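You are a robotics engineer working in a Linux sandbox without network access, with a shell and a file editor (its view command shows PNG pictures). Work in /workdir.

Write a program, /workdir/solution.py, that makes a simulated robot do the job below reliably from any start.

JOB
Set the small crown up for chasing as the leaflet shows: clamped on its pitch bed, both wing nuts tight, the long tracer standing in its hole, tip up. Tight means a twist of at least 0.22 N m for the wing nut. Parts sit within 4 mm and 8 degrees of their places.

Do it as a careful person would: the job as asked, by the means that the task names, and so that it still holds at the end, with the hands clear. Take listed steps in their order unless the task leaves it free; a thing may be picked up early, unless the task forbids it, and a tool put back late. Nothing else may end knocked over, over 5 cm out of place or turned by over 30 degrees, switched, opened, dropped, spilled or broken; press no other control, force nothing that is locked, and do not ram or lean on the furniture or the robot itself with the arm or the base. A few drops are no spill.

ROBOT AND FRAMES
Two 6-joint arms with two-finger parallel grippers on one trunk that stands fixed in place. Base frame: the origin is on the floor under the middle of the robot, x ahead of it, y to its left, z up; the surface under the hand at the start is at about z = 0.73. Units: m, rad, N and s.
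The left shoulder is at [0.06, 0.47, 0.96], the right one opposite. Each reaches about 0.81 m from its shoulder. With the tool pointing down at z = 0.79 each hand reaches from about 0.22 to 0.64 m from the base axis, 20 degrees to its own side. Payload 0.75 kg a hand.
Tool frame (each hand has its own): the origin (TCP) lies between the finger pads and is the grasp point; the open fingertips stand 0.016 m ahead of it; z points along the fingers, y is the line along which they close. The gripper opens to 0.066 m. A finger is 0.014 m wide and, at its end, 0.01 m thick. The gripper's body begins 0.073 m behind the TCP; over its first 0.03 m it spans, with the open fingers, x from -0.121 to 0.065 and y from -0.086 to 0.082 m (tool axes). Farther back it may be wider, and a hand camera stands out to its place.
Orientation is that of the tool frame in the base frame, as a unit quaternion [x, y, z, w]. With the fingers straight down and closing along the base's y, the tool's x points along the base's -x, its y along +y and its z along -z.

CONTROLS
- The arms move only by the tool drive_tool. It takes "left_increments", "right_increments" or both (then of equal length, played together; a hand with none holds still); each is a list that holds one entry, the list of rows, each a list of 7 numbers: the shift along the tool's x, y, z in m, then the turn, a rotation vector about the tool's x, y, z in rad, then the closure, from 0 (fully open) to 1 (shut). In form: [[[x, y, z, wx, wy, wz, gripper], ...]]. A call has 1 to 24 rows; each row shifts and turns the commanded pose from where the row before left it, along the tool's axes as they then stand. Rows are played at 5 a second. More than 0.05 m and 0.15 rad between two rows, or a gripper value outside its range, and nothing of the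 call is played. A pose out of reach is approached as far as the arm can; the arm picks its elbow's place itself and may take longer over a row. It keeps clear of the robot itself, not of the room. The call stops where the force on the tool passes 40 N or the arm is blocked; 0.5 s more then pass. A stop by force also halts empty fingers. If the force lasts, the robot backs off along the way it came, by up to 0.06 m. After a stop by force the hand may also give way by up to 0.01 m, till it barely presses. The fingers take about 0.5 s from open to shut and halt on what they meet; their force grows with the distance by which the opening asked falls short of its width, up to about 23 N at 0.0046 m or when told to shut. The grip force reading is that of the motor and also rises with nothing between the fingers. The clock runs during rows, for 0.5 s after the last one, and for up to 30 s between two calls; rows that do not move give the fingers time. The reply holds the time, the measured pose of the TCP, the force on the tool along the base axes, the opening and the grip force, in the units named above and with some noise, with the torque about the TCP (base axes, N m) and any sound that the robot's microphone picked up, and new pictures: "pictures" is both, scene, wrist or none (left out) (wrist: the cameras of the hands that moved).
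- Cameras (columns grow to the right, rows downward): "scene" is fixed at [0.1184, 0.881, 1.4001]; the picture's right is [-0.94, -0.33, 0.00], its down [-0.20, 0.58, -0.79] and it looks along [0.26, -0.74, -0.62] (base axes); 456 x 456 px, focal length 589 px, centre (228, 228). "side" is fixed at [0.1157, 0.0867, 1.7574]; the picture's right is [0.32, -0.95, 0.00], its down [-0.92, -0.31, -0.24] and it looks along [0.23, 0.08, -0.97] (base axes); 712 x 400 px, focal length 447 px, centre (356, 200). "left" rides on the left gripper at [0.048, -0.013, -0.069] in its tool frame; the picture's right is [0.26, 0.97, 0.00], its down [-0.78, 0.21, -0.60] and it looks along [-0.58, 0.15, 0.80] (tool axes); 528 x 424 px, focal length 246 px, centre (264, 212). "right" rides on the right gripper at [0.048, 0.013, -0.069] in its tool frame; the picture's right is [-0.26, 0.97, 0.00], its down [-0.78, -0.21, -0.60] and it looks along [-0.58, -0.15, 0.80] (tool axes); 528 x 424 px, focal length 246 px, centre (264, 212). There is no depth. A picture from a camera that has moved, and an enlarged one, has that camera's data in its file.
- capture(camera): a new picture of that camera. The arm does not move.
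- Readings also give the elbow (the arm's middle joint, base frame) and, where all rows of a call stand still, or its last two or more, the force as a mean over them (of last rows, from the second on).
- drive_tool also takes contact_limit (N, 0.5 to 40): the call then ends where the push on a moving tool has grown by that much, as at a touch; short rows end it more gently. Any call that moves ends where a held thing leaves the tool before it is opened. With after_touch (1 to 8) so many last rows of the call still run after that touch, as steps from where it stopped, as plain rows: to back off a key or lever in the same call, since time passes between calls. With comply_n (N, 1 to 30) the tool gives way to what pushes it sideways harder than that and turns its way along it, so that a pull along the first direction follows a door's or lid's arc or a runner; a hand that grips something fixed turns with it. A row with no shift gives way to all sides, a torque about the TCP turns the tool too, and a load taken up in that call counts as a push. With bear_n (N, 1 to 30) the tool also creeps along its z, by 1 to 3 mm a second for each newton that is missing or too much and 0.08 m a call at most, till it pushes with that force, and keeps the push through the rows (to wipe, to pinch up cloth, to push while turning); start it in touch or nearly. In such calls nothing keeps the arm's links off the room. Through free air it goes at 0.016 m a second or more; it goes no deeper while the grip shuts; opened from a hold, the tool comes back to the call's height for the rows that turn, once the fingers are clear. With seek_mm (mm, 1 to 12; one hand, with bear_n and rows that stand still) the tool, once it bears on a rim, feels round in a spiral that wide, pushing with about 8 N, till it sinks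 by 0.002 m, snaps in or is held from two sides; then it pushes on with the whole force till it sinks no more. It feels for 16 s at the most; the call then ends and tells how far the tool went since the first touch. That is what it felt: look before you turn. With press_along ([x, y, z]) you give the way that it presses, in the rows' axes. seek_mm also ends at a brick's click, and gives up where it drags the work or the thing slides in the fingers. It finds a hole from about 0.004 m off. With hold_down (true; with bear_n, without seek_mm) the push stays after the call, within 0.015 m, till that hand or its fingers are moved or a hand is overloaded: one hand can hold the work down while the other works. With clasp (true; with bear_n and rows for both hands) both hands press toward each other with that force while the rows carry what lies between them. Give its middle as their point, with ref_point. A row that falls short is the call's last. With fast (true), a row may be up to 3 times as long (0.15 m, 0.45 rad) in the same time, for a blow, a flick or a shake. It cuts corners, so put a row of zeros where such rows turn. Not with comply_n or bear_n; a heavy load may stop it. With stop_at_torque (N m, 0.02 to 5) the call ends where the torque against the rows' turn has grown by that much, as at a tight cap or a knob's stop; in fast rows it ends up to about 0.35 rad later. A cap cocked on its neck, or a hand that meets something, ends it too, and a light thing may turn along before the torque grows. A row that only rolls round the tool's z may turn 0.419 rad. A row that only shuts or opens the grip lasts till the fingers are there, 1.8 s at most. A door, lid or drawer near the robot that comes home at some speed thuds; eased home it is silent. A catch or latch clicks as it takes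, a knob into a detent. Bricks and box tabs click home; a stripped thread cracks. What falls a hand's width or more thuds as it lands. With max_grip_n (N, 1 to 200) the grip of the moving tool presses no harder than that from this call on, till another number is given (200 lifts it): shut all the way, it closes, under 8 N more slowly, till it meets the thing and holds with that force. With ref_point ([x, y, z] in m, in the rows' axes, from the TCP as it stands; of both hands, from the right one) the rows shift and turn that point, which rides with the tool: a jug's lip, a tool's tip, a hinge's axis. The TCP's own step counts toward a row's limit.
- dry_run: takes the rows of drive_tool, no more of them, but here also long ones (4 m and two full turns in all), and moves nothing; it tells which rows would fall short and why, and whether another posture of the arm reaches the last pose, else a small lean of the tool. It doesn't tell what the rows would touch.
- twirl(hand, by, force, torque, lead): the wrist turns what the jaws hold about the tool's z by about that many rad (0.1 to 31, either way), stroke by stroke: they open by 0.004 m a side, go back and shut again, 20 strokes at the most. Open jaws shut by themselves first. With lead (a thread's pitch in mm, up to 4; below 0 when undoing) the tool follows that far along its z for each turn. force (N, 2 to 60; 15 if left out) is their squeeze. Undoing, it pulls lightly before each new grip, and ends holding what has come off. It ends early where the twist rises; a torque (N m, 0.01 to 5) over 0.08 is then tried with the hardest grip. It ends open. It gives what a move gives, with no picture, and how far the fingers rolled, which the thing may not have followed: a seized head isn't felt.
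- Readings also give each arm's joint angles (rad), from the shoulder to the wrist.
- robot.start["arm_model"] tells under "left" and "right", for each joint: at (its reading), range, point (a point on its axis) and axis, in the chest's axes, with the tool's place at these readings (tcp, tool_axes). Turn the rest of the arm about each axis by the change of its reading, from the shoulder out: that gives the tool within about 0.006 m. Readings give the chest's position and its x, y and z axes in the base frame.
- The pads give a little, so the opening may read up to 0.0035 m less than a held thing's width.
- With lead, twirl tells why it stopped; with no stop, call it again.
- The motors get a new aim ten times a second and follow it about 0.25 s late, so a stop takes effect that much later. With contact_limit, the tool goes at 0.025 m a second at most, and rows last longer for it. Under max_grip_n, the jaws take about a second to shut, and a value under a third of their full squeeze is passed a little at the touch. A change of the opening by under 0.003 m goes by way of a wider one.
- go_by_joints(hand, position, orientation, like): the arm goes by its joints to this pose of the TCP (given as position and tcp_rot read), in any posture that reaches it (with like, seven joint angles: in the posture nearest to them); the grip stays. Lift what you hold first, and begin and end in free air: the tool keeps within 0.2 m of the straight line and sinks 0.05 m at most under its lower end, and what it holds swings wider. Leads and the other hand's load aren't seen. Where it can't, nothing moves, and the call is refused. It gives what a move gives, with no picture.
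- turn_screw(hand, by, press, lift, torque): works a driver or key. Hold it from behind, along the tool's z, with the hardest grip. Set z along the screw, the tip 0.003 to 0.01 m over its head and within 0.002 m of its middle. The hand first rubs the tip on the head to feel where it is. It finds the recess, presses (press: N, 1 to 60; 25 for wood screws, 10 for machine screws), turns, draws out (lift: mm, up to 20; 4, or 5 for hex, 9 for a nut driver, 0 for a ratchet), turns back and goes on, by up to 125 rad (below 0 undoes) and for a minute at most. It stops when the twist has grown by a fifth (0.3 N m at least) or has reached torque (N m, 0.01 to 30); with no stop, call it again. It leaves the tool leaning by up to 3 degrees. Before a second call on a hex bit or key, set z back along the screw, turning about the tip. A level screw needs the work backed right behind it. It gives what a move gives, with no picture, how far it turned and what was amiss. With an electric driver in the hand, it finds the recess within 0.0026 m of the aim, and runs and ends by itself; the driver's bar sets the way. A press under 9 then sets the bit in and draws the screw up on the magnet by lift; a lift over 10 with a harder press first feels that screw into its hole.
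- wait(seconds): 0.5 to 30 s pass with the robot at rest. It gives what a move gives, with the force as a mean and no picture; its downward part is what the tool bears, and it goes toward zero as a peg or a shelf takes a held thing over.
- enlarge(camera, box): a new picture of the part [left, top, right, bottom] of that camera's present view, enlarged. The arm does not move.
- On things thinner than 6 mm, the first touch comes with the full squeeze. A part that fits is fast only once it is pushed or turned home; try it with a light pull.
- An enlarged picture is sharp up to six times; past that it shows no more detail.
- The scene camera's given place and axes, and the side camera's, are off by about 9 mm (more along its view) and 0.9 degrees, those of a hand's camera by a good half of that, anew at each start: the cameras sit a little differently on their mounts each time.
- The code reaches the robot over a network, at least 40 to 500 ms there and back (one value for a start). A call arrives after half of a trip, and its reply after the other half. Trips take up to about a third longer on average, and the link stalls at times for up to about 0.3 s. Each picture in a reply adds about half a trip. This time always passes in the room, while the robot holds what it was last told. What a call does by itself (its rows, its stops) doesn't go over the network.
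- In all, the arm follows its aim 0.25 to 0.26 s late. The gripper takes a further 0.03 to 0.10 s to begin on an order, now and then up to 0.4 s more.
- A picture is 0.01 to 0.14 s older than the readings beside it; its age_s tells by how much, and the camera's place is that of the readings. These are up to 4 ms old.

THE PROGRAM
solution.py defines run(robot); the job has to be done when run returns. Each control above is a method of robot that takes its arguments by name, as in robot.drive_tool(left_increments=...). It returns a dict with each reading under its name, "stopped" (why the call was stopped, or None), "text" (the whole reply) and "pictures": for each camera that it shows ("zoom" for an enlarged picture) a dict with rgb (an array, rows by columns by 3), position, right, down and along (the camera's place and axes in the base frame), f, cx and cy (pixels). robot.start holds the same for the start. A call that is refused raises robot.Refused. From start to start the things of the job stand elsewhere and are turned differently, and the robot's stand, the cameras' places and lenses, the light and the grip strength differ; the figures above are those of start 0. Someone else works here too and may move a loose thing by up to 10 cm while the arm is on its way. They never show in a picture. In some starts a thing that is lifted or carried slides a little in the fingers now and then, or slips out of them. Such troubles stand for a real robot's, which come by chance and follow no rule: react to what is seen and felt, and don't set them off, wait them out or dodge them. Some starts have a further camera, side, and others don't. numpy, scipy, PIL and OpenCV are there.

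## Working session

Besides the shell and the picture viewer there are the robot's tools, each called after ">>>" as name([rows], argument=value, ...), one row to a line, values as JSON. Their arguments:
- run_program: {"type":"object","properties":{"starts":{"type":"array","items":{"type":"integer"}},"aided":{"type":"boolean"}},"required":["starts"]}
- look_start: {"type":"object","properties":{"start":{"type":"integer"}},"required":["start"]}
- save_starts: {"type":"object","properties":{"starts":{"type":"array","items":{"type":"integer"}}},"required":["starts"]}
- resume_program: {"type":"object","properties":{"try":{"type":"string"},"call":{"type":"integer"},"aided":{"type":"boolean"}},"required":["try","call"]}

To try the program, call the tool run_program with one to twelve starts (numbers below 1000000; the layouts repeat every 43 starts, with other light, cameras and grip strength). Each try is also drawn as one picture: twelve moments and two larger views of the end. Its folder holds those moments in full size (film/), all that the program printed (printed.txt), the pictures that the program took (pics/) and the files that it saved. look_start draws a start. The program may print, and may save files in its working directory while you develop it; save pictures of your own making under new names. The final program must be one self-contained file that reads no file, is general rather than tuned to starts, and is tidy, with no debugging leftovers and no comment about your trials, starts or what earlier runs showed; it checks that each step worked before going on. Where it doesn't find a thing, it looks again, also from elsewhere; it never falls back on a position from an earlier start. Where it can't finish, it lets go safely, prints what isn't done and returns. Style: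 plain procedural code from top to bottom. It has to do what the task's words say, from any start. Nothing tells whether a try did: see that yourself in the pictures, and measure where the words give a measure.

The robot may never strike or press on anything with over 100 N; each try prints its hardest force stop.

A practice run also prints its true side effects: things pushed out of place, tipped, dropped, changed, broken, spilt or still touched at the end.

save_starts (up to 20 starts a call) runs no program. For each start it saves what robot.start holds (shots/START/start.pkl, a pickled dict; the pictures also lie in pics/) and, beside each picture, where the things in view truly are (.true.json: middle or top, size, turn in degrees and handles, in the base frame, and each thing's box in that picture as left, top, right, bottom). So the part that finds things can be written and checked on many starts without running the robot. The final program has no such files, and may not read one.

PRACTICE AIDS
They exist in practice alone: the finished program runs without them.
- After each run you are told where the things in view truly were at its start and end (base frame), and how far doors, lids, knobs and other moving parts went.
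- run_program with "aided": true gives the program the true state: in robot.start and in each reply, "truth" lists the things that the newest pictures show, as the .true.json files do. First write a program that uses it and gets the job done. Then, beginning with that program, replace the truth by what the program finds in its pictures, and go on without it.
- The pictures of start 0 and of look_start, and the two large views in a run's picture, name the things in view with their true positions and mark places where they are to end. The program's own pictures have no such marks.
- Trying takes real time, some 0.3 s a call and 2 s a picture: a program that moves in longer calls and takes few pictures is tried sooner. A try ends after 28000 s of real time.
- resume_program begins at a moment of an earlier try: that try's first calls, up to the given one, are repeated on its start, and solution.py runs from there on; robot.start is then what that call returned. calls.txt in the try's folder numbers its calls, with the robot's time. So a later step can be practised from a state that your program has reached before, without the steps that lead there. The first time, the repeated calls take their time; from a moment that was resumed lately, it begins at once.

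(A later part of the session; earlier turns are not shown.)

```bash
cd /workdir && cat src/g_look.py src/h_parts.py src/j_plan.py
```

```text
# ---------------------------------------------------------------- looking

# Colours against the board's, as the middle and half width of redness, yellowness and log brightness.
COLOURS = {'red': ((0.52, -0.25, -0.3), (0.19, 0.2, 1.2)), 'wood': ((0.205, 0.155, 0.15), (0.07, 0.075, 1.0)),
           'brass': ((0.25, 0.72, -0.3), (0.32, 0.47, 1.4)), 'silver': ((0.05, 0.08, 0.4), (0.07, 0.085, 0.8)),
           'pitch': ((0.05, 0.04, -0.75), (0.055, 0.075, 0.8)), 'steel': ((0.045, 0.095, -0.3), (0.07, 0.08, 0.9))}


def log_colour(rgb):
    red, green, blue = np.moveaxis(np.log(rgb + 8), -1, 0)
    return np.stack([red - green, 2 * green - red - blue, (red + green + blue) / 3], -1)


def likeness(view, colour, pixels):
    middle, width = COLOURS[colour]
    off = (log_colour(sample(view['rgb'], pixels)) - view['board'] - middle) / width
    return np.exp(-(off ** 4).sum(-1))


def grid(xs, ys, z, spacing):
    x, y = np.meshgrid(np.arange(*xs, spacing), np.arange(*ys, spacing), indexing='ij')
    return np.stack([x, y, np.full(x.shape, z)], -1)


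def balance(hand, view):
    """Notes the board's colour in this view, or keeps the last one where little of the board is seen."""
    points = grid((-0.14, 0.21), (-0.36, 0.36), 0, 0.008).reshape(-1, 3)
    points = points[in_sight(view, points)]
    board = ARMS[hand].setdefault('board', np.array([-0.025, 0.015, 4.83]))
    if len(points) > 30:
        colours = log_colour(sample(view['rgb'], project(view, points)[None]))[0]
        for width in ((0.1, 0.12, 0.6), (0.03, 0.04, 0.5)):
            near = colours[(np.abs(colours - board) < width).all(1)]
            board = np.median(near, 0) if len(near) > 25 else board
    ARMS[hand]['board'] = view['board'] = board


def aim_view(hand, view):
    """Gives the view its camera's true pose, and the fingers that hide part of it."""
    view['camera'] = true_camera(hand, view['shot'], ARMS[hand]['errors'])
    view['tool'] = view['camera'] @ inv(mount(hand))
    view['hiding'] = fingers_at(view['tool'], NOW[hand + '_finger_gap'])


def read_view(hand, picture):
    view, angles = make_view(picture, None), read_angles(hand)
    view['shot'] = angles, inv(links(hand, angles)[-1]) @ read_camera(hand, picture)
    aim_view(hand, view)
    balance(hand, view)
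    return view


def past(view, but=None):
    """The view with the base and the known things added to what hides part of it."""
    bodies = [] if but is BASE else [(BASE, np.eye(4))]
    for thing in THINGS.values():
        if thing is not but and thing['pose'] is not None:
            bodies.append((thing['shape'], thing['pose']))
    for hand in HANDS:
        held = ARMS[hand]['held']
        if held is not None and held is not but:
            bodies.append((held['shape'], tool(hand) @ held['in_hand']))
    return dict(view, hiding=view['hiding'] + bodies)


def sight_base(hand, view):
    """Fits the base in the view and learns the arm's errors from it; tells whether the base was found."""
    camera, slopes = camera_slopes(hand, view['shot'])
    spread = slopes @ ARMS[hand]['spread'] @ slopes.T + 4 * WOBBLE
    seen = past(view, BASE)
    pixels, _, moves = edge_points(seen, BASE, np.eye(4))
    if len(pixels) < 100:
        return False
    doubt = np.sqrt(((moves @ spread) * moves).sum(1).mean())
    fits = []
    for roll in ((-3, 0, 3) if doubt > 4 else (0,)):
        base = camera @ spin(2, roll * DEG) @ inv(camera)
        if doubt > 2:
            du, dv = best_slide(seen, BASE, base, int(min(4 * doubt, 60)))[0] * 0.85 / view['f']
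            base = camera @ to_pose([0, 0, 0, -dv, du, 0]) @ inv(camera) @ base
        fits.append(fit(seen, BASE, base, spread, (12, 6, 4, 3) if doubt > 2 else (6, 3, 3)))
    base, (share, _), information = max(fits, key=lambda found: found[1])
    if share < 0.62:
        return False
    note_sighting(hand, view['shot'], inv(base) @ camera, information)
    aim_view(hand, view)
    balance(hand, view)
    return True


def snap(hand):
    """A view from where the hand is."""
    return read_view(hand, call('capture', camera=hand)['pictures'][hand])


def close_up(hand, view, points, most=4):
    """An enlarged view of these points, if that is worth a picture."""
    size = np.array(view['rgb'].shape[1::-1])
    pixels = project(view, points)
    zoom = min(most, *(size / (np.ptp(pixels, axis=0) + 24)))
    if zoom < 1.5:
        return view
    corner = np.clip((pixels.min(0) + pixels.max(0) - size / zoom) / 2, 0, size - size / zoom)
    box = [int(side) for side in (*corner, *(corner + size / zoom))]
    return read_view(hand, call('enlarge', camera=hand, box=box)['pictures']['zoom'])


def view_pose(hand, target, distance, roll=None, lean=0.0, swing=0.0, above=0.02):
    """The tool pose, of those that are reached and clear, that best sees the target from this far.

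    Roll is the tool's heading in the work frame; lean and swing tip it away from the shoulder and across that way.
    """
    out = heading(hand, target)
    rolls = out + np.arange(-150, 151, 30) * DEG if roll is None else roll + np.array([0, -20, 20, -40, 40]) * DEG
    sight = apply(mount(hand), distance * np.array([0, -np.sin(21 * DEG), np.cos(21 * DEG)]))
    poses, costs = [], []
    for extra in np.arange(-10, 51, 6) * DEG:
        for turn in rolls:
            pose = spin(2, out) @ spin(1, -lean - extra) @ spin(0, swing) @ spin(2, turn - out) @ DOWN
            poses.append(shift(*target) @ pose @ shift(*-sight))
            costs.append(2 * abs(extra) + (0 if roll is None else abs(turn - roll)))
    angles = angles_for(hand, np.array(poses))
    costs = costs + 0.1 * np.abs(angles - read_angles(hand)).max(1)
    points, parts = moving_skin(hand), obstacles()
    for k in np.argsort(costs):
        if in_range(angles[k]) and clearance(apply(poses[k], points), parts, 0.06) >= above:
            return poses[k]
    return None


def look(hand, target, distance, **options):
    """Goes to look at a point and returns the view, or None where the arm cannot."""
    pose = view_pose(hand, np.asarray(target, float), distance, **options)
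    if pose is None or not travel(hand, pose):
        return None
    return snap(hand)


def spot_base(views, floor):
    """The base's rough pose, from where the views show its red wood near the floor pose; None if they do not."""
    plane = apply(floor, grid((-0.35, 0.35), (-0.6, 0.6), 0.031, 0.005))
    red = np.zeros(plane.shape[:2], np.float32)
    for view in views:
        seen = in_sight(view, plane.reshape(-1, 3)).reshape(red.shape)
        red += seen * (2 * likeness(view, 'red', project(view, plane)) - 1)
    around = grid((-0.17, 0.171), (-0.17, 0.171), 0, 0.005)
    best = (0.3, None)
    for yaw in np.arange(-90, 90, 3) * DEG:
        outside = (np.abs(apply(spin(2, -yaw), around))[..., :2] - (0.085, 0.12)).max(-1)
        kernel = np.where(outside < 0, 1.0, np.where(outside < 0.025, -0.5, 0))
        votes = cv2.filter2D(red, -1, kernel / np.abs(kernel).sum(), borderType=cv2.BORDER_CONSTANT)
        if votes.max() > best[0]:
            x, y, _ = plane.reshape(-1, 3)[votes.argmax()]
            best = (votes.max(), shift(x, y, floor[2, 3]) @ spin(2, yaw))
    return best[1]


def find_base(start):
    """Looks for the base, sweeping the arms over the table if need be, and makes its frame the work frame."""
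    views = [read_view(hand, start['pictures'][hand]) for hand in HANDS]
    for hand, turn in ((None, 0), ('left', 0.6), ('right', 0.6), ('left', 1.0), ('right', 1.0), ('left', 0.2)):
        if hand:
            park(OTHER[hand])
            tie_aim(hand)
            follow(hand, [np.array([turn, 0.2, 1.35, 0, 1.45, 0])], rest=1)
            views.append(snap(hand))
        base = spot_base(views, shift(0.45, 0, 0.7445))
        if base is not None:
            for arm in ARMS.values():
                arm['foot'] = inv(base) @ arm['foot']
            return True
    return False


def calibrate(hand):
    """Learns the arm's errors by looking at the base from many sides; tells whether they are known well enough."""
    arm = ARMS[hand]
    park(OTHER[hand])
    for distance, roll, lean, swing in ((0.36, 0, 0, 0), (0.33, 70, 0, 12), (0.27, 130, 15, 25), (0.26, 10, 35, 0),
                                        (0.27, -130, 15, -25), (0.3, -70, 0, -12), (0.22, 0, 0, 0),
                                        (0.33, 40, 20, -20), (0.33, -40, 20, 20), (0.3, 100, 0, 0), (0.3, -100, 0, 0)):
        view = look(hand, (0, 0.015, 0.04), distance, roll=heading(hand, (0, 0)) + roll * DEG, lean=lean * DEG,
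                    swing=swing * DEG, above=0.05)
        base = None if view is None or arm['sightings'] else spot_base([view], np.eye(4))
        if base is not None:
            arm['foot'] = inv(base) @ arm['foot']
            aim_view(hand, view)
        if view is not None:
            sight_base(hand, view)
        if len(arm['sightings']) >= 7:
            break
    return len(arm['sightings']) >= 4


# ---------------------------------------------------------------- the loose parts: how they rest, are held and end

PINCH = np.array([3.5, 0, 10]) * MM
ALONG_X = spin(2, 90 * DEG) @ DOWN
LYING = spin(1, 90 * DEG)


def pinches(point, way, width, leans, cost=0.0, slack=20, flips=(0, 180)):
    """Grasps at a point of a part (mm): `way` turns the tool into the part's frame; it leans in the fingers' plane."""
    frame = shift(*np.array(point) * MM) @ way
    return [dict(tool=frame @ spin(1, lean * DEG) @ spin(2, flip * DEG) @ shift(*-PINCH), width=width * MM, cost=cost,
                 gap=min(width + slack, 66) * MM) for lean in leans for flip in flips]


def turns(pose, count):
    return [pose @ spin(2, 2 * np.pi * k / count) for k in range(count)]


# rests: how a part lies on a flat top; perches: how on its stands; footprint: the half sizes of what it stands on;
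# sure: the score from which a fit counts as the part; mouth: how far over its place it meets what it is set into;
# foot: its point that goes in first; play: how far over its place it may be let go.
KINDS = {
    'bed': dict(shape=BED, colour='pitch', rests=[np.eye(4)], perches=[], footprint=(0.028, 0.055), sure=0.5,
                mouth=0.008, foot=(0, 0, 0), play=0.003,
                grasps=pinches((0, 0, 22), ALONG_X, 55.6, range(-50, 51, 10))
                + pinches((0, -8, 22), ALONG_X, 55.6, range(-20, 21, 10), 0.3)),
    'crown': dict(shape=CROWN, colour='silver', rests=[shift(z=0.0265) @ spin(1, 80 * DEG)],
                  perches=[shift(z=0.035) @ LYING], footprint=(0.05, 0.05), sure=0.33,
                  mouth=0.012, foot=(0, 0, 0), play=0.005,
                  grasps=pinches((0, 0, 14), LYING, 57.5, range(-40, 41, 10))),
    'bar': dict(shape=BAR, colour='wood', rests=[shift(z=0.003)], perches=[shift(z=0.012)], footprint=(0.03, 0.012),
                sure=0.55, mouth=0.021, foot=(0, 0, 0), play=0.004,
                grasps=pinches((-34, 0, 6.5), DOWN, 24, range(-40, 41, 10), flips=[0])
                + pinches((34, 0, 6.5), DOWN, 24, range(-40, 41, 10), flips=[180])
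                + pinches((0, 0, 6.5), DOWN, 24, range(-40, 41, 10), 1.5)),
    'nut': dict(shape=NUT, colour='brass', rests=[np.eye(4), shift(z=0.0092) @ spin(0, 99 * DEG)], perches=[],
                footprint=(0.012, 0.012), sure=0.48, mouth=0.002, foot=(0, 0, 0), play=0.0024,
                grasps=pinches((0, 0, 9.5), DOWN, 17.5, range(-30, 31, 10))
                + pinches((0, 0, 17.5), ALONG_X, 40.8, range(-40, 41, 10), 0.3)
                + pinches((0, 2.5, 17.5), ALONG_X, 40.8, range(30, 121, 10), 0.6, 9)
                + pinches((14, 0, 18), DOWN, 3.8, range(-30, 31, 15), 1.5, 10)
                + pinches((-14, 0, 18), DOWN, 3.8, range(-30, 31, 15), 1.5, 10)),
    'tracer': dict(shape=TRACER, colour='steel', rests=[shift(z=0.0049) @ LYING], perches=[shift(z=0.019) @ LYING],
                   footprint=(0.047, 0.005), sure=0.48, mouth=0.021, foot=(0, 0, -0.047), play=0.008,
                   grasps=pinches((0, 0, -2), LYING, 9.8, range(-20, 56, 5))
                   + pinches((-3.5, 0, 2), LYING, 9.8, range(-20, 56, 5), 0.4)),
}


def inner_points(shape, low, high):
    """About 300 points spread through the shape."""
    points = np.random.default_rng(0).uniform(low, high, (4000, 3))
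    depths = [(points @ part['faces'][:, :3].T + part['faces'][:, 3]).max(1) for part in shape
              if part['faces'] is not None]
    return points[np.min(depths, 0) < -0.0008][:300]


def new_thing(name, kind):
    shape = KINDS[kind]['shape']
    corners = np.vstack([part['corners'] for part in shape])
    low, high = corners.min(0), corners.max(0)
    THINGS[name] = dict(KINDS[kind], name=name, kind=kind, pose=None, last=None, seated=False, middle=(low + high) / 2,
                        size=norm(high - low) / 2, inner=inner_points(shape, low, high))
    return THINGS[name]


# ---------------------------------------------------------------- planning grasps and places in between

HOVER = 0.045


def open_gap(grasp, letting_go=False):
    return min(grasp['width'] + 0.006, 0.066) if letting_go else grasp['gap']


def reach_costs(hand, tools, rise):
    """How awkward these tool poses are for the arm, there and a rise higher; infinite where it cannot take them."""
    angles = [angles_for(hand, shift(z=height) @ tools) for height in (0, rise)]
    lean = np.arccos(np.clip(-tools[..., 2, 2], -1, 1))
    margin = np.minimum(*(np.minimum(at - LOWEST, HIGHEST - at) for at in angles))
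    cost = (lean / 0.7) ** 2 + (np.clip(1 - margin / (0.2, 0.2, 0.35, 0.2, 0.3, 0.3), 0, None) ** 2).sum(-1)
    return np.where((margin > 0.03).all(-1) & (lean < 62 * DEG), cost, np.inf)


def room_cost(grasp, pose, parts, letting_go):
    """How cramped the open hand is at a grasp of a part in this pose; infinite where it would touch something."""
    at = pose @ grasp['tool']
    points = hand_skin(open_gap(grasp, letting_go))
    tips = points[:, 2] > 0.005
    points = apply(at, points)
    below = min(clearance(points[tips] + (0, 0, rise), parts) - (rise > 0) * 0.002 for rise in (0, 0.006))
    around = min(clearance(points[~tips] + (0, 0, rise), parts) for rise in (0, 0.015, 0.03))
    if below < 0.0003 or around < 0.003:
        return np.inf
    return max(1 - below / 0.003, 0) ** 2 + 2 * max(1 - around / 0.012, 0) ** 2


def resting_places(thing):
    """Poses in which the part could be put down, on the board or on the base, clear of everything else."""
    spots = [(x, y, 0) for x in np.arange(-0.12, 0.19, 0.03) for y in np.arange(-0.33, 0.34, 0.03)]
    spots += [(x, y, 0.0316) for x in (-0.06, -0.03, 0, 0.03, 0.06) for y in (-0.055, -0.07, -0.085, -0.1)
              if np.hypot(x, y + 0.085) > 0.025]
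    corners = np.array(oblong(*((-half, half) for half in thing['footprint']), 0))
    points = shape_skin(thing['shape'])
    parts = obstacles(thing)
    around = {z: [part for part in parts if part[2][2] > z + 0.002] for z in (0, 0.0316)}
    places = []
    for spot in spots:
        low, high = ((-0.077, -0.115), (0.077, -0.037)) if spot[2] else ((-0.135, -0.355), (0.205, 0.355))
        for place in turns(shift(*spot), 12):
            under = apply(place, corners)[:, :2]
            if (under > low).all() and (under < high).all():
                places += [place @ rest for rest in thing['rests'][:1 + (thing['pose'][2, 2] < 0.5)]
                           if clearance(apply(place @ rest, points), around[spot[2]], 0.013) > 0.012]
    return places


def cheapest_way(costs, goals):
    """The cheapest chain of (pose, hand and grasp, next pose) from pose 0 to one of the poses 1 to `goals`."""
    to_go = np.full(len(costs), np.inf)
    to_go[1:goals + 1] = 0
    stages = []
    for _ in range(3 if len(costs) > goals + 1 else 1):
        setting = costs + to_go[:, None]
        target = setting.argmin(0)
        taking = costs + setting.min(0) + 2
        stages.append((taking.argmin(1), target))
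        to_go = taking.min(1)
        to_go[1:goals + 1] = 0
    way, at = [], 0
    for grasp, target in reversed(stages):
        if at == 0 or at > goals:
            way.append((at, grasp[at], target[grasp[at]]))
            at = way[-1][2]
    return to_go[0], way


def plan(thing, goals, hands=HANDS, shunned=()):
    """The hand, the grasp and the pose for the part's next move toward one of the goals, and whether that is a goal."""
    grasps, parts = thing['grasps'], obstacles(thing)
    tools = np.array([grasp['tool'] for grasp in grasps])
    own = np.tile([grasp['cost'] for grasp in grasps], 2) / 2
    best, floors = None, {}
    for staged in (False, True):
        poses = np.array([thing['pose'], *goals, *(resting_places(thing) if staged else [])])
        costs = own + np.hstack([reach_costs(hand, poses[:, None] @ tools, HOVER) for hand in HANDS])
        for k, hand in enumerate(HANDS):
            if hand not in hands:
                costs[1:len(goals) + 1, k * len(grasps):(k + 1) * len(grasps)] = np.inf
        for place, pose in enumerate(poses[1 + len(goals):], 1 + len(goals)):
            key = tuple(pose[2].round(4))
            if key not in floors:
                top = 0.0316 * (apply(pose, shape_skin(thing['shape']))[:, 2].min() > 0.02)
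                floor = placed_parts([block((-900, 900), (-900, 900), (-90, 0))], shift(z=top))
                floors[key] = np.tile([room_cost(grasp, pose, floor, False) for grasp in grasps], 2)
            costs[place] += floors[key]
        for hand, grasp in shunned:
            costs[0, HANDS.index(hand) * len(grasps) + grasp] += 1.5
        rooms = {}
        for _ in range(1500):
            cost, way = cheapest_way(costs, len(goals))
            new = {(pose, k % len(grasps)) for start, k, end in way for pose in (start, end)} - set(rooms)
            if not new or cost == np.inf:
                break
            for pose, k in new:
                rooms[pose, k] = room_cost(grasps[k], poses[pose], parts, 0 < pose <= len(goals))
                counted = floors[tuple(poses[pose][2].round(4))][k] if pose > len(goals) else 0
                costs[pose, k::len(grasps)] += max(rooms[pose, k] - counted, 0)
        if cost < np.inf and not new:
            _, k, end = way[0]
            best = dict(hand=HANDS[k // len(grasps)], grasp=k % len(grasps), pose=poses[end], last=end <= len(goals),
                        cost=cost)
            if cost < 4.3:
                break
    return best
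```

```bash
cd /workdir && cat src/i_find.py src/k_handle.py
```

```text
# ---------------------------------------------------------------- finding the loose parts

def spread_of(axes, shifts, turns):
    """The covariance of a nudge with these doubts (mm, degrees) along the axes of a pose."""
    frame = np.kron(np.eye(2), axes[:3, :3])
    return frame @ np.diag(np.r_[np.array(shifts) * MM, np.array(turns) * DEG] ** 2) @ frame.T


def corners_of(thing, pose):
    return apply(pose, np.vstack([part['corners'] for part in thing['shape']]))


def middle_of(thing, pose):
    return apply(pose, thing['middle'])


def paint(size, outlines):
    """The mask of the convex hulls of these sets of pixels."""
    mask = np.zeros(size, np.uint8)
    for pixels in outlines:
        cv2.fillConvexPoly(mask, cv2.convexHull(np.round(np.clip(pixels, -1e5, 1e5) * 8).astype(np.int32)), 1, shift=3)
    return mask


def solids_at(shape, pose):
    return [apply(pose, part['corners']) for part in shape if part['faces'] is not None]


def colour_map(view, colour):
    """For each pixel: 1 where it has the colour, -1 where it has not, and 0 where the fingers are."""
    if colour not in view:
        size = view['rgb'].shape[:2]
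        fingers = [project(view, corners) for shape, pose in view['hiding'][:2] for corners in solids_at(shape, pose)]
        free = 1 - cv2.dilate(paint(size, fingers), np.ones((5, 5)))
        view[colour] = ((2 * likeness(view, colour, np.mgrid[:size[1], :size[0]].T) - 1) * free).astype(np.float32)
    return view[colour]


def stencil(outlines, rim_width):
    """Weights that sum a colour map over these outlines (px round their middle) less a rim round them."""
    half = int(max(np.abs(pixels).max() for pixels in outlines)) + rim_width + 2
    inside = paint((2 * half + 1,) * 2, [pixels + half for pixels in outlines])
    around = cv2.dilate(inside, cv2.getStructuringElement(cv2.MORPH_ELLIPSE, (2 * rim_width + 1,) * 2)) - inside
    return np.float32(0.62 * inside / inside.sum() - 0.38 * around / around.sum())


def spot(view, thing, spacing=0.003):
    """The places where the view shows the part's colour in about its outline, each with its vote, best first."""
    plane = grid((-0.24, 0.3), (-0.52, 0.45), middle_of(thing, thing['rests'][0])[2], spacing)
    pixels = project(view, plane).astype(np.float32)
    alike = cv2.remap(colour_map(view, thing['colour']), pixels[..., 0], pixels[..., 1], cv2.INTER_LINEAR)
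    alike *= unit(view['camera'][:3, 3] - plane)[..., 2] > 0.55
    for other in THINGS.values():
        if other is not thing and other['pose'] is not None and other['kind'] == thing['kind']:
            middle = middle_of(other, other['pose'])
            alike[norm(pixels - project(view, middle)) < 0.022 * view['f'] / norm(middle - view['camera'][:3, 3])] = -1
    votes = np.full(alike.shape, -1.0)
    for rest in thing['rests']:
        for pose in turns(np.eye(4), 24):
            outlines = [(corners - middle_of(thing, pose @ rest))[:, 1::-1] / spacing
                        for corners in solids_at(thing['shape'], pose @ rest)]
            votes = np.maximum(votes, cv2.filter2D(alike, -1, stencil(outlines, 3), borderType=cv2.BORDER_CONSTANT))
    places = []
    while votes.max() > 0.15 and len(places) < 4:
        places.append((votes.max(), plane.reshape(-1, 3)[votes.argmax()]))
        votes[norm(plane - places[-1][1]) < 0.05] = -1
    return places


def ground(points):
    """The height of the table, the board, the base or a stand under each point."""
    heights = np.full(len(points), TABLE_Z * MM)
    for part in [ROOM[0], BASE[0], *STANDS]:
        low, high = part['corners'].min(0), part['corners'].max(0)
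        under = ((points > low) & (points < high))[:, :2].all(1)
        heights[under] = np.maximum(heights[under], high[2])
    return heights


def on_ray(view, thing, pose, pixel):
    """The pose slid, at its height, till the part's middle shows at this pixel."""
    middle, camera = middle_of(thing, pose), view['camera']
    ray = camera[:3, :3] @ np.r_[(pixel - view['centre']) / view['f'], 1]
    return shift(*(camera[:3, 3] + ray * (middle[2] - camera[2, 3]) / ray[2] - middle)) @ pose


def proposals(view, thing, place):
    """The ways in which the part may lie near this place that best fill its colour in the view."""
    pixel, alike = project(view, place), colour_map(view, thing['colour'])
    scale = view['f'] / norm(place - view['camera'][:3, 3])
    reach = int(0.016 * scale)
    levels = np.unique(ground(place + grid((-1, 1.1), (-1, 1.1), 0, 0.1).reshape(-1, 3) * (thing['size'] + 0.02)))
    ways = [(level, shift(z=level) @ rest) for level in levels for rest in thing['rests']]
    ways += [(None, perch) for perch in thing['perches'] if ((levels > 0.005) & (levels < 0.025)).any()]
    found = []
    for level, rest in ways:
        for turn in turns(np.eye(4), 36):
            pose = on_ray(view, thing, turn @ rest, pixel)
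            weights = stencil([project(view, corners) - pixel for corners in solids_at(thing['shape'], pose)],
                              int(0.005 * scale) + 1)
            corner = np.round(pixel) - len(weights) // 2 - reach
            window = cv2.warpAffine(alike, np.c_[np.eye(2), -corner], (len(weights) + 2 * reach,) * 2)
            _, vote, _, best = cv2.minMaxLoc(cv2.matchTemplate(window, weights, cv2.TM_CCORR))
            pose = on_ray(view, thing, pose, np.round(pixel) + best - reach)
            under = ground(apply(pose, thing['inner']))
            if level is None or ((under > level).mean() < 0.1 and (under == level).mean() > 0.3):
                found.append((vote, pose))
    return [pose for _, pose in sorted(found, key=lambda pair: -pair[0])[:16]]


def colour_share(view, thing, pose):
    """How much of what the view shows of the part in this pose has the part's colour."""
    points = apply(pose, thing['inner'])
    points = points[in_sight(view, points)]
    return likeness(view, thing['colour'], project(view, points)[None]).mean() if len(points) > 10 else 0.0


def match(view, thing, poses, spread, reaches):
    """Fits the part from each of these poses; returns how well its edges and colour agree and its pose, best first."""
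    seen, found = past(view, thing), []
    for pose in poses:
        pose, shares, _ = fit(seen, thing['shape'], pose, spread, reaches)
        found.append((np.mean(shares) * min(1, 0.2 + 2 * colour_share(seen, thing, pose)), pose))
    return sorted(found, key=lambda pair: -pair[0])


def shade(view, pose, points):
    """The log brightness at these points of a part (mm), and which of them are in sight."""
    points = apply(pose, np.array(points) * MM)
    return log_colour(sample(view['rgb'], project(view, points)[None]))[0, :, 2], in_sight(view, points)


def hollow_sign(view, pose):
    """How much more the shading varies where the bed's hollow should be wide than at the same place turned round."""
    varies = []
    for way in (1, -1):
        rows = [shade(view, pose, [(x, way * y, 29.7) for x in range(-22, 23, 2)]) for y in range(14, 43, 2)]
        shades, seen = np.array(rows).swapaxes(0, 1)
        flat = np.median(shade(view, pose, [(x, way * 49, 29.7) for x in range(-22, 23, 2)])[0])
        outer = np.abs(np.arange(-22, 23, 2)) > 16
        telling = (outer | (np.arange(14, 43, 2)[:, None] > 36)) & (seen > 0)
        varies.append(np.abs(shades - flat)[telling].mean() if telling.sum() > 30 else np.nan)
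    return np.nan_to_num(np.log(varies[0] / varies[1]))


def tip_sign(view, pose):
    """How much more the tracer lightens where its tip should begin than at the same place turned round."""
    near = apply(inv(pose), view['camera'][:3, 3])
    face = 4.5 * np.sign(near[:2]) * (np.abs(near[:2]) == np.abs(near[:2]).max())
    steps = []
    for way in (1, -1):
        shades, seen = shade(view, pose, [(*face * (1 - (z > 26) * 0.25), way * z) for z in (19, 21, 23, 29, 31, 33)])
        steps.append(abs(shades[3:].mean() - shades[:3].mean()) if seen.all() else 0.0)
    return 4 * (steps[0] - steps[1])


LEVEL = spread_of(np.eye(4), (6, 6, 0.8), (0.8, 0.8, 8))
LEANING = spread_of(np.eye(4), (6, 6, 5), (7, 7, 8))


def refit(view, thing, poses):
    """The best fit near these poses, and its score: as the part is supposed to lie, or leaning if that is clearly so."""
    level = match(view, thing, poses, LEVEL, (12, 6, 4, 3))
    leaning = level[:3]
    for reaches in ((12, 8, 6), (8, 4, 3)):
        leaning = match(view, thing, [pose for _, pose in leaning], LEANING, reaches)
    return leaning[0] if leaning[0][0] > level[0][0] + 0.05 else level[0]


def rough_fits(view, thing, place):
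    return match(view, thing, proposals(view, thing, place), LEVEL, (8, 4, 3))


def study(hand, view, thing, place):
    """Finds how the part lies near this place, from a close view; returns the score of the fit, and its pose."""
    fits = rough_fits(view, thing, place)
    if not fits or fits[0][0] < 0.6 * thing['sure']:
        return 0.0, None
    near = close_up(hand, view, corners_of(thing, fits[0][1]))
    return refit(near, thing, [pose for _, pose in fits[:6]])


# ---------------------------------------------------------------- picking up and putting down

def check_held(hand, view=None):
    """Finds anew how the held part sits in the fingers; tells whether it is still there."""
    thing = ARMS[hand]['held']
    view = view or snap(hand)
    if NOW[hand + '_finger_gap'] < 0.5 * thing['width']:
        return False
    pose = view['tool'] @ thing['in_hand']
    spread = spread_of(view['tool'], (2, 0.6, 2), (2, 5, 2))
    pose, score, _ = fit([past(view, thing)], thing['shape'], pose, spread, (12, 6, 3))
    near = close_up(hand, view, corners_of(thing, pose))
    pose, score, _ = fit([past(near, thing)], thing['shape'], pose, spread, (8, 4, 3))
    thing['in_hand'] = inv(near['tool']) @ pose
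    thing['score'] = score
    return True


def take(hand, thing, grasp):
    """Picks the part up; tells whether it is in the hand."""
    arm = ARMS[hand]
    park(OTHER[hand])
    arm['grip'] = grip_for(open_gap(grasp))
    if not travel(hand, shift(z=HOVER) @ thing['pose'] @ grasp['tool']):
        return False
    view = snap(hand)
    spread = spread_of(np.eye(4), (4, 4, 0.8), (1, 1, 5))
    pose, score, _ = fit([past(view, thing)], thing['shape'], thing['pose'], spread, (16, 8, 4, 3))
    near = close_up(hand, view, corners_of(thing, pose))
    pose, thing['score'], _ = fit([past(near, thing)], thing['shape'], pose, spread, (8, 4, 3))
    thing['pose'] = pose
    goal = pose @ grasp['tool']
    settle(hand, shift(z=0.03) @ goal, 0.002, 3, PINCH)
    slide(hand, shift(z=0.004) @ goal, 0.008, rest=1)
    settle(hand, goal, 0.0012, 6, PINCH)
    set_grip(hand, 1.0)
    thing.update(in_hand=inv(tool(hand)) @ pose, pose=None, width=grasp['width'])
    thing['in_hand'][1, 3] = inv(grasp['tool'])[1, 3]
    arm['held'] = thing
    slide(hand, shift(z=HOVER) @ goal, 0.008, rest=1)
    return check_held(hand)


def let_go(hand, gap):
    arm = ARMS[hand]
    thing, arm['held'] = arm['held'], None
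    thing['pose'] = tool(hand) @ thing['in_hand']
    set_grip(hand, grip_for(gap))


def bring_over(hand, pose, rise):
    """Carries the held part to so much above a pose, checking its seat in the fingers; returns the tool's goal."""
    thing = ARMS[hand]['held']
    if not travel(hand, shift(z=HOVER) @ pose @ inv(thing['in_hand'])):
        return None
    view = snap(hand)
    sight_base(hand, view)
    if not check_held(hand, view):
        return None
    goal = pose @ inv(thing['in_hand'])
    slide(hand, shift(z=rise + 0.004) @ goal, 0.008, rest=1)
    return goal


def put(hand, pose, rise):
    thing = ARMS[hand]['held']
    goal = bring_over(hand, pose, rise)
    if goal is None:
        return False
    point = thing['in_hand'][:3, 3]
    settle(hand, shift(z=rise) @ goal, 0.0008, 8, point)
    slide(hand, shift(z=-0.002) @ goal, 0.003, rest=2, learn=False)
    let_go(hand, min(thing['width'] + 0.006, 0.066))
    slide(hand, shift(z=HOVER) @ goal, 0.01, rest=1)
    return True
```

```bash
cd /workdir && cat exp/harness.py exp/aid.py exp/e10.py exp/e17.py; cat an39.py an37.py an38.py an36.py; cat dev.py
```

```text
# ================= dev harness
import pickle, time, os, traceback, warnings
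warnings.simplefilter('ignore')
np.set_printoptions(precision=2, suppress=True, linewidth=200)
LOG = []; COUNT = {'n': 0}; VIEWS = []; TRUTH = {}
_call = call
def call(control, **a):
    r = _call(control, **a); COUNT['n'] += 1
    LOG.append((control, a, {k: v for k, v in r.items() if k != 'pictures'}))
    if r.get('stopped'): print('  [%d %s] STOP' % (COUNT['n'], control), r['stopped'])
    if r.get('truth'): TRUTH['last'] = r['truth']
    return r
_read_view = read_view
def read_view(hand, picture):
    v = _read_view(hand, picture)
    VIEWS.append(dict(new=1, hand=hand, n=COUNT['n'], rgb=picture['rgb'], f=picture['f'], cx=picture['cx'], cy=picture['cy'], shot=v['shot'], gap=NOW[hand + '_finger_gap'], errors=ARMS[hand]['errors'].copy(), foot=ARMS[hand]['foot'].copy(), board=v['board'], mount=ARMS[hand]['mount'],
        things={k: (None if t['pose'] is None else t['pose'].copy()) for k, t in THINGS.items()}, truth=TRUTH.get('last'),
        held=None if ARMS[hand]['held'] is None else (ARMS[hand]['held']['name'], ARMS[hand]['held']['in_hand'].copy())))
    return v
def checkpoint(name):
    pickle.dump((ARMS, THINGS, {k: v for k, v in NOW.items() if k != 'pictures'}, COUNT['n'], TRUTH), open(f'ck_{name}.pkl', 'wb'))
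    print('CK', name, 'call', COUNT['n'], 't', NOW['clock'])
def restore(path):
    a, t, n, COUNT['n'], tr = pickle.load(open('/workdir/runs/' + path, 'rb'))
    ARMS.update(a); THINGS.update(t); NOW.update(n); TRUTH.update(tr)
def fmt(pose):
    return '%s %s' % ((pose[:3, 3] * 1e3).round(1), Rotation.from_matrix(pose[:3, :3]).as_euler('xyz', degrees=True).round(1))
def show(hand, tag=''):
    print(tag, '#%d t%.0f' % (COUNT['n'], NOW['clock']), fmt(tool(hand) @ inv(DOWN)), 'F', NOW[hand + '_force'], 'T', NOW[hand + '_torque'], 'gap', NOW[hand + '_finger_gap'], NOW[hand + '_gripper_force'])
def run(robot):
    ROBOT['robot'] = robot
    if robot.start.get('truth'): TRUTH['start'] = TRUTH['last'] = robot.start['truth']
    try:
        main(robot)
    except Exception:
        print(traceback.format_exc())
    pickle.dump((LOG, VIEWS), open('log.pkl', 'wb'))
def tpose(t):
    c=[u for u in TRUTH['start'] if u['name']=='chasing clamp'][0]['centre']
    A=shift(*(np.array(t['centre'])-[c[0],c[1],.745])); y=t.get('yaw',0)*DEG
    if t['name']=='pitch bed': return 'bed',A@spin(2,y+90*DEG)@shift(z=-.015)
    if t['name']=='clamp bar': return 'bar',A@spin(2,y+90*DEG)@shift(z=-.004)
    if t['name']=='wing nut': return 'nut',A@spin(2,y)@spin(0,t.get('tilt',0)*DEG)@shift(z=-.011)
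    if t['name']=='long tracer': return 'tracer',A@LYING
    if t['name'].startswith('small pitch'): return 'crown',A@spin(2,90*DEG)@LYING
    return None,None
def seed_things():
    n=0
    for t in TRUTH['start']:
        k,p=tpose(t)
        if k=='nut': n+=1; new_thing('nut%d'%n,k)['pose']=p
        elif k: new_thing(k,k)['pose']=p
def tr(kind):
    c=[u for u in TRUTH['start'] if u['name']=='chasing clamp'][0]['centre']
    for t in TRUTH['last']:
        if tpose(t)[0]==kind and (kind!='nut' or t['centre'][2]>.77 or not any(u['name']=='wing nut' and u['centre'][2]>.77 for u in TRUTH['last'])): print('    truth',kind,((np.array(t['centre'])-[c[0],c[1],.745])*1e3).round(),'yaw',t.get('yaw'),'tilt',t.get('tilt'))
GOALS=dict(bed=[shift(0,.0245,.0237)],crown=[shift(0,.0198,.0702)@spin(2,90*DEG)@LYING],bar=turns(shift(0,.046,.103),2),nut1=turns(shift(.068,.046,.1225),24),nut2=turns(shift(-.068,.046,.1225),24),tracer=turns(shift(0,-.085,.059),4))
_ch=check_held
def check_held(hand,view=None):
    t=ARMS[hand]['held']; a=t['in_hand'].copy(); ok=_ch(hand,view)
    d=between(a,t['in_hand']); print('  held',ok,'moved',(d[:3]*1e3).round(1),(d[3:]/DEG).round(1),'score %.2f'%t['score'],'gap',NOW[hand+'_finger_gap'],'at',fmt(tool(hand)@t['in_hand'])); tr(t['kind']); return ok
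_st=settle
def settle(hand,goal,*a,**k):
    n=COUNT['n']; m=_st(hand,goal,*a,**k); print('  settle',COUNT['n']-n,(m*1e3).round(1)); return m
_sb=sight_base
def sight_base(hand,view):
    c=view['camera'].copy(); ok=_sb(hand,view)
    if ARMS[hand]['held'] is not None: print('  sight',hand,ok,(between(c,view['camera'])*1e3).round(1))
    return ok
_lg=let_go
def let_go(hand,gap):
    t=ARMS[hand]['held']; print('  letgo at',fmt(tool(hand)@t['in_hand']),'F',NOW[hand+'_force']); _lg(hand,gap)
def move(name,last=True):
    t=THINGS[name]
    for k in range(3):
        p=plan(t,GOALS[name]); print(name,p and (p['hand'],p['grasp'],fmt(p['pose']),p['last']))
        h=p['hand']
        if not take(h,t,t['grasps'][p['grasp']]): print('take failed'); return None
        if p['last'] and not last: return p
        if not put(h,p['pose'],t['rise'] if p['last'] else .004): print('put failed'); return None
        t['pose']=p['pose']
        snap(h); tr(t['kind'])
        if p['last']: return p
def held_pose(hand): return tool(hand) @ ARMS[hand]['held']['in_hand']
def resync(h):
    aim = ARMS[h]['aim']
    call('go_by_joints', hand=h, position=(aim[:3, 3] + ARMS[h]['shoulder']).tolist(), orientation=Rotation.from_matrix(aim[:3, :3]).as_quat().tolist(), like=NOW[h + '_joint angles'])
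_lo=lower
def lower(hand,goal,point,*a,**k):
    n=COUNT['n']; tr_=[]
    global push
    p0=push
    def p1(h,six,rest=0):
        r=p0(h,six,rest); tr_.append('%.1f %.1f %.1f'%tuple((apply(tool(h),point)-apply(goal,point))*1e3)); return r
    push=p1; m=_lo(hand,goal,point,*a,**k); push=p0
    print('  lower',' | '.join(tr_),'F',NOW[hand+'_force']); return m
def twist(hand): return float(np.array(NOW[hand + '_torque']) @ read_tool(hand)[:3, 2])
def yaw_of(pose): return np.arctan2(pose[1, 0], pose[0, 0])
def start_nut(hand, pose):
    nut = ARMS[hand]['held']
    for attempt in range(4):
        goal = pose @ inv(nut['in_hand'])
        point = nut['in_hand'][:3, 3]
        lower(hand, shift(z=-.003) @ goal, point, 0.001)
        check_held(hand)
        miss = held_pose(hand)[:3, 3] - pose[:3, 3]
        if norm(miss[:2]) < 0.001 and miss[2] < 0.0024:
            return True
        slide(hand, shift(z=0.022) @ goal, 0.006, rest=1)
        check_held(hand)
        slide(hand, shift(z=0.014) @ pose @ inv(nut['in_hand']), 0.006, rest=1)
    return False
def see_nut(hand, nut, yaw=None):
    view = snap(hand)
    near = close_up(hand, view, corners_of(nut, nut['pose']))
    sp = spread_of(np.eye(4), (1, 1, 1.5), (1, 1, 12))
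    res = [fit([past(near, nut)], NUT, nut['pose'] @ spin(2, a * DEG), sp, (16, 8, 4, 3)) for a in (-30, -15, 0, 15, 30)]
    pose, sc, _ = max(res, key=lambda r: r[1])
    nut['pose'] = pose
    print('   nut', fmt(pose), 'score %.2f' % sc); tr('nut')
def wrist_pose(hand, place):
    out = heading(hand, place)
    for lean in np.arange(0, 31, 2) * DEG:
        tips = max(place[2] + .007, .118 + .027 * np.sin(lean))
        pose = shift(*place[:2], tips + .005) @ spin(2, out) @ spin(1, -lean) @ DOWN @ shift(z=-0.011)
        if angles_for(hand, pose)[2] > 0.62:
            pose = pose @ spin(2, SIDE[hand] * (read_angles(hand)[5] - angles_for(hand, pose)[5]))
            print('lean', lean / DEG, angles_for(hand, pose))
            return pose
def do_nut(name):
    p = move(name, last=False); h = p['hand']; nut = THINGS[name]
    pose = p['pose'].copy(); pose[2, 3] = .122
    bring_over(h, pose, .012)
    if not start_nut(h, pose): return
    let_go(h, 0.054)
    see_nut(h, nut)
    stud = pose[:2, 3]
    settle(h, wrist_pose(h, (*stud, .122)), .0015, 3, (0, 0, .011))
    q5 = SIDE[h] * read_angles(h)[5]
    start = (q5 + yaw_of(tool(h)) - yaw_of(nut['pose']) + 2.85) % np.pi - 2.85
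    roll(h, start, rest=1); show(h, 'start')
    checkpoint(name + 'on')
    for k in range(18):
        set_grip(h, grip_for(0.023))
        t0 = twist(h)
        slow = k >= 9
        if slow:
            for a in np.arange(start + .6, 2.91, .15):
                roll(h, a); print('     ', 'cmd %.2f q5 %.3f' % (a, SIDE[h] * read_angles(h)[5]), 'tw %.2f' % twist(h), NOW[h + '_force'], NOW[h + '_finger_gap'], (apply(tool(h), (0, 0, .011)) * 1e3).round(1), NOW.get('sound', '')) if abs(twist(h)) > .2 else roll(h, a) if 0 else None
                if abs(twist(h)) > .6: break
            went = abs(twist(h)) <= .6
        else:
            went = roll(h, 2.9, stop_at_torque=.3)
        print('stroke', k, went, 'tw %.2f -> %.2f' % (t0, twist(h)), NOW[h + '_force'], NOW[h + '_finger_gap'], (apply(tool(h), (0, 0, .011)) * 1e3).round(1))
        if not went: print(NOW['text'][-600:])
        yaw = yaw_of(tool(h)) + 43 * DEG
        nut['pose'] = shift(*nut['pose'][:3, 3]) @ spin(2, yaw)
        set_grip(h, grip_for(0.054))
        start = -1.0
        roll(h, start)
        if k % 3 == 0 or not went or slow:
            print('   expect yaw %.0f' % (yaw / DEG)); see_nut(h, nut)
            settle(h, wrist_pose(h, (*stud, nut['pose'][2, 3])), .002, 2, (0, 0, .011))
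        if k == 8: checkpoint(name + 'near')
        if not went: break
    slide(h, shift(z=.04) @ tool(h), rest=1)
    checkpoint(name)
def main(robot):
    restore('012_start42/ck_bar.pkl')
    resync('right')
    do_nut('nut2')
    do_nut('nut1')
def wrist_push(h, point, lateral, down, yaw=0.):
    """lateral shift by swinging about the wrist, descent by shifting"""
    T = tool(h); R = (read_tool(h) @ inv(T))[:3, :3]
    arm_ = apply(T, point) - apply(T, (0, 0, -WRIST))
    J = np.array([np.cross(T[:3, k], arm_) for k in range(2)]).T
    w = np.linalg.lstsq(J[:2], lateral, rcond=None)[0]
    dz = (J @ w)[2]
    aim = ARMS[h]['aim'] @ shift(z=-WRIST) @ to_pose([0, 0, 0, w[0], w[1], yaw]) @ shift(z=WRIST)
    return play(h, [shift(*(R @ [0, 0, -max(down + dz, down / 2)])) @ aim])
def main(robot):
    set_up_arms(robot.start)
    for h in HANDS: resync(h)
    find_base(robot.start); h = 'right'; park('left')
    out = []
    def G(x, y, z, lean, roll):
        o = heading(h, (x, y)); return shift(x, y, z) @ spin(2, o) @ spin(1, -lean * DEG) @ spin(2, roll * DEG) @ DOWN
    GS = [(G(-.068, .046, .17, 0, 0), (0, 0, .02)), (G(.068, .046, .18, 22, 40), (0, 0, .02)), (G(0, -.085, .15, 50, 180), None), (G(0, -.2, .09, 0, -60), (-.034, 0, .01))]
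    for rep in range(2):
      for mode in range(4):
        for g, (goal, point) in enumerate(GS):
            if point is None: point = apply(inv(goal), goal[:3, 3] - (0, 0, .047))
            if not travel(h, shift(z=.045) @ goal): print('no travel', g); continue
            slide(h, shift(z=.021) @ goal, .008, rest=1)
            tr_ = []
            for k in range(14):
                e = apply(tool(h), point) - apply(goal, point); r = between(goal, tool(h))[3:]; tr_.append(np.r_[e, r] * 1e3)
                if e[2] < .0008: break
                step = np.clip(e[2], .0015, .003 if mode < 3 else .002)
                if mode == 0: push(h, np.r_[-.7 * e[:2], -step, -.5 * r])
                else: wrist_push(h, point, -(.7, 1., .8)[mode - 1] * e[:2], step, -.6 * r @ tool(h)[:3, 2])
            out.append((mode, g, np.array(tr_)))
    pickle.dump(out, open('desc.pkl', 'wb'))
from dev import *
from an37 import tp,S
import dev,time
def err(t,pose,T):
    best=None
    for P in T:
        sy={'bed':[np.eye(4),spin(2,np.pi)],'bar':[np.eye(4),spin(2,np.pi)],'nut':[np.eye(4),spin(2,np.pi)]}.get(t['kind'])
        d=(middle_of(t,pose)-middle_of(t,P))*1e3
        a=min(norm(between(P@x,pose)[3:]) for x in sy)/DEG if sy else np.arccos(np.clip(P[:3,2]@pose[:3,2],-1,1))/DEG
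        if best is None or norm(d)<norm(best[0]): best=(d,a,P)
    return best
if __name__=='__main__':
 for s in S if len(sys.argv)<3 else map(int,sys.argv[2:]):
    L,V=load('029_start%d'%s); THINGS.clear()
    for k,v in enumerate(V):
        tag=v.get('tag','')
        if tag in ('bed','crown','bar','nut1','nut2','tracer') and tag.rstrip('12') in sys.argv[1]:
            kind=tag.rstrip('12'); t=new_thing(kind,kind); w=revive(v); z=revive(V[k+1]) if k+1<len(V) and V[k+1].get('tag')==tag+' zoom' else w
            dev.close_up=lambda *a:z
            T=tp(s,v,kind); t0=time.time(); txt=''
            for vote,p in spot(w,t)[:2]:
                if norm((p-middle_of(t,v['things'][tag]))[:2])>.06: continue
                sc,pose=study(v['hand'],w,t,p)
                if pose is None: txt+=' | %.2f none'%vote; continue
                d,a,P=err(t,pose,T)
                txt+=' | v%.2f s%.2f c%.2f %s %.0fdeg'%(vote,sc,colour_share(z,t,pose),d.round(1),a)
                if kind=='bed': txt+=' sign %.2f'%(hollow_sign(z,pose)*np.sign(pose[:3,1]@P[:3,1]))
                if kind=='tracer': txt+=' sign %.2f'%(tip_sign(z,pose)*np.sign(pose[:3,2]@P[:3,2]))
            print(s,tag,txt,'%.1fs'%(time.time()-t0))
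from dev import *
from tab2 import truth
def tp(s,v,kind):
    c=[t for t in truth(s) if t['name']=='chasing clamp'][0]['centre']; out=[]
    for t in v['truth']:
        A=shift(*(np.array(t['centre'])-[c[0],c[1],.745])); y=t.get('yaw',0)*DEG
        if t['name']=='pitch bed' and kind=='bed': out.append(A@spin(2,y+90*DEG)@shift(z=-.015))
        if t['name']=='clamp bar' and kind=='bar': out.append(A@spin(2,y+90*DEG)@shift(z=-.004))
        if t['name']=='wing nut' and kind=='nut': out.append(A@spin(2,y)@spin(0,t.get('tilt',0)*DEG)@shift(z=-.011))
        if t['name']=='long tracer' and kind=='tracer': out.append(A@LYING)
        if t['name'].startswith('small pitch') and kind=='crown': out.append(A@spin(2,90*DEG)@LYING)
    return out
S=[0, 14, 18, 19, 25, 34, 36, 37, 1, 17, 20, 33]
if __name__=='__main__':
  ims=[];lab=[];im2=[]
  for s in S:
    L,V=load('029_start%d'%s)
    v=[v for v in V if v.get('tag','').startswith('bed')][-1]; w=revive(v)
    P=fit([w],BED,tp(s,v,'bed')[0],spread_of(np.eye(4),(3,3,1),(1,1,3)))[0]
    ims.append(rect(w,P@shift(z=.03),(-.036,.036),(-.064,.064),.0004,.5,0)); lab.append(s)
    v=[v for v in V if v.get('tag','').startswith('tracer')][-1]; w=revive(v)
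    P=fit([w],TRACER,tp(s,v,'tracer')[0],spread_of(np.eye(4),(3,3,1),(1,1,3)))[0]
    im2.append(rect(w,P@inv(LYING)@spin(2,-90*DEG)@shift(z=.004),(-.018,.018),(-.064,.064),.0004,.7,0))
  mont([np.vstack([a,b]) for a,b in zip(ims,im2)],4,'pics/m.png',1,labels=lab)
from dev import *
from an37 import tp,S
import time
for s in S if len(sys.argv)<2 else map(int,sys.argv[1:]):
    L,V=load('029_start%d'%s); THINGS.clear()
    sv=[v for v in V if v.get('tag')=='survey']
    ws=[revive(v) for v in sv]
    for kind in KINDS:
        t=new_thing(kind,kind); t0=time.time()
        T=[middle_of(t,p) for v in sv for p in tp(s,v,kind)]
        c=sorted([(vote,min(norm((p-x)[:2]) for x in T),k,p) for k,w in enumerate(ws) for vote,p in spot(w,t)],key=lambda a:-a[0])
        print(s,kind,' '.join('%.2f:%d%s'%(v,d*1e3,'' if d<.03 else str((p[:2]*1e3).astype(int))) for v,d,k,p in c[:7]),'%.1fs'%(time.time()-t0))
from dev import *
ims=[];lab=[]
for s in sys.argv[2:]:
    L,V=load('029_start'+s)
    for v in V:
        if v.get('tag') in sys.argv[1].split(','): ims.append(v['rgb']); lab.append(s)
mont(ims,4,'pics/m.png',.62,labels=lab)
import glob,os,pickle,sys
for f in sorted(glob.glob('/workdir/src/[a-y]_*.py')): exec(compile(open(f).read(),f,'exec'))
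from mont import mont
from plot import plot
import devlib as dl
from vis0 import pics
np.set_printoptions(precision=3,suppress=True,linewidth=200)
def overlay(view,items,scale=1,cols=((0,255,0),(255,0,255),(0,255,255),(255,255,0),(255,0,0))):
    im=cv2.resize(np.clip(view['rgb'],0,255).astype(np.uint8),None,fx=scale,fy=scale,interpolation=cv2.INTER_CUBIC)
    for k,(shape,pose) in enumerate(items):
        px=edge_points(view,shape,pose,3/scale)[0]
        for u,v in np.round((px+.5)*scale-.5).astype(int): im[v,u]=cols[k%len(cols)]
    return im
def offline_calib(s,n=None):
    """calibrate ARMS from cams.pkl sightings of start s"""
    out=pickle.load(open('cams.pkl','rb'))[s]
    st=pickle.load(open(f'shots/{s}/start.pkl','rb')); set_up_arms(st); B=out[0]['B']
    for h in HANDS:
        ARMS[h]['foot']=inv(B)@ARMS[h]['foot']
        for o in [o for o in out if o['h']==h and o['sc']>.68 and o['n']>200][:n]:
            C=shift(*-ARMS[h]['shoulder'])@B@o['C0']
            w=np.linalg.inv(np.linalg.inv(o['info'])+WOBBLE)
            ARMS[h]['sightings'].append(((o['q'],inv(links(h,o['q'])[-1])@C),o['C'],w))
        learn_errors(h); learn_errors(h)
def offview(p):
    h=p['cam']; NOW.update(p['r']); q=read_angles(h)
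    return make_view(p,true_camera(h,(q,inv(links(h,q)[-1])@read_camera(h,p)),ARMS[h]['errors']))
import fit0
def sheet(p,C,O,U,V,ur,vr,res=.0002,grid=.01,gam=.6): return fit0.sheet(p,C,O,U,V,ur,vr,res,grid,gam)
def offview(p):
    h=p['cam']; NOW.update(p['r']); q=read_angles(h)
    v=make_view(p,true_camera(h,(q,inv(links(h,q)[-1])@read_camera(h,p)),ARMS[h]['errors']))
    v['hiding']=fingers_at(v['camera']@inv(mount(h)),NOW[h+'_finger_gap']); return v
def true_poses(s,th=None):
    from tab2 import truth
    c=[t for t in truth(s) if t['name']=='chasing clamp'][0]['centre']; out=[]
    for t in th or truth(s):
        A=shift(*(np.array(t['centre'])-[c[0],c[1],.745])); y=t.get('yaw',0)*DEG
        if t['name']=='pitch bed': out.append(('bed',A@spin(2,y+90*DEG)@shift(z=-.015)))
        if t['name']=='clamp bar': out.append(('bar',A@spin(2,y+90*DEG)@shift(z=-.0045)))
        if t['name']=='wing nut': out.append(('nut',A@spin(2,y)@shift(z=-.011)))
        if t['name']=='long tracer': out.append(('tracer',A@spin(1,90*DEG)))
        if t['name'].startswith('small pitch'): out.append(('crown',A@spin(2,y)@spin(0,-90*DEG)))
    return out
SHAPES=dict(bed=BED,bar=BAR,nut=NUT,tracer=TRACER,crown=CROWN)
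def crop(v,shape,pose,size=300,pad=1.15,gam=.7,extra=[]):
    px=project(v,apply(pose,np.vstack([p['corners'] for p in shape]))); c=(px.min(0)+px.max(0))/2; k=size/((px.max(0)-px.min(0)).max()*pad)
    M=np.array([[k,0,size/2-k*c[0]],[0,k,size/2-k*c[1]]])
    w=dict(v,rgb=255*(np.clip(cv2.warpAffine(v['rgb'],M,(size,size),flags=cv2.INTER_CUBIC),0,255)/255)**gam,f=v['f']*k,centre=v['centre']*k+M[:,2])
    return overlay(w,[(shape,pose)]+extra)
def load(run): return pickle.load(open(f'/workdir/runs/{run}/log.pkl','rb'))
def revive(V,late=None,old=False):
    """view from a harness record; late = record whose calibration is used"""
    h=V['hand']; C=late or V
    ARMS.setdefault(h,dict(held=None)).update(errors=C['errors'],foot=C['foot'],mount=V['mount'],board=V['board'],held=None); ARMS.setdefault(OTHER[h],dict(held=None))
    NOW[h+'_finger_gap']=V['gap']; v=make_view(V,None); v['shot']=V['shot']; aim_view(h,v); v['board']=V['board'].copy()
    if not V.get('new'): v['board'][1]-=v['board'][0]
    return v
def rect(v,frame,xs,ys,res=.00025,gam=.6,grid_=.01):
    P=apply(frame,grid(xs,ys,0,res)); im=255*(np.clip(sample(v['rgb'],project(v,P)),0,255)/255)**gam
    im=np.ascontiguousarray(im.astype(np.uint8))
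    if grid_:
        for x in np.arange(np.ceil(xs[0]/grid_),xs[1]/grid_):
            for y in np.arange(np.ceil(ys[0]/grid_),ys[1]/grid_):
                cv2.circle(im,(int(round((y*grid_-ys[0])/res)),int(round((x*grid_-xs[0])/res))),2 if x==0 or y==0 else 1,(0,255,0) if x==0 or y==0 else (255,255,0),-1)
    return im
```

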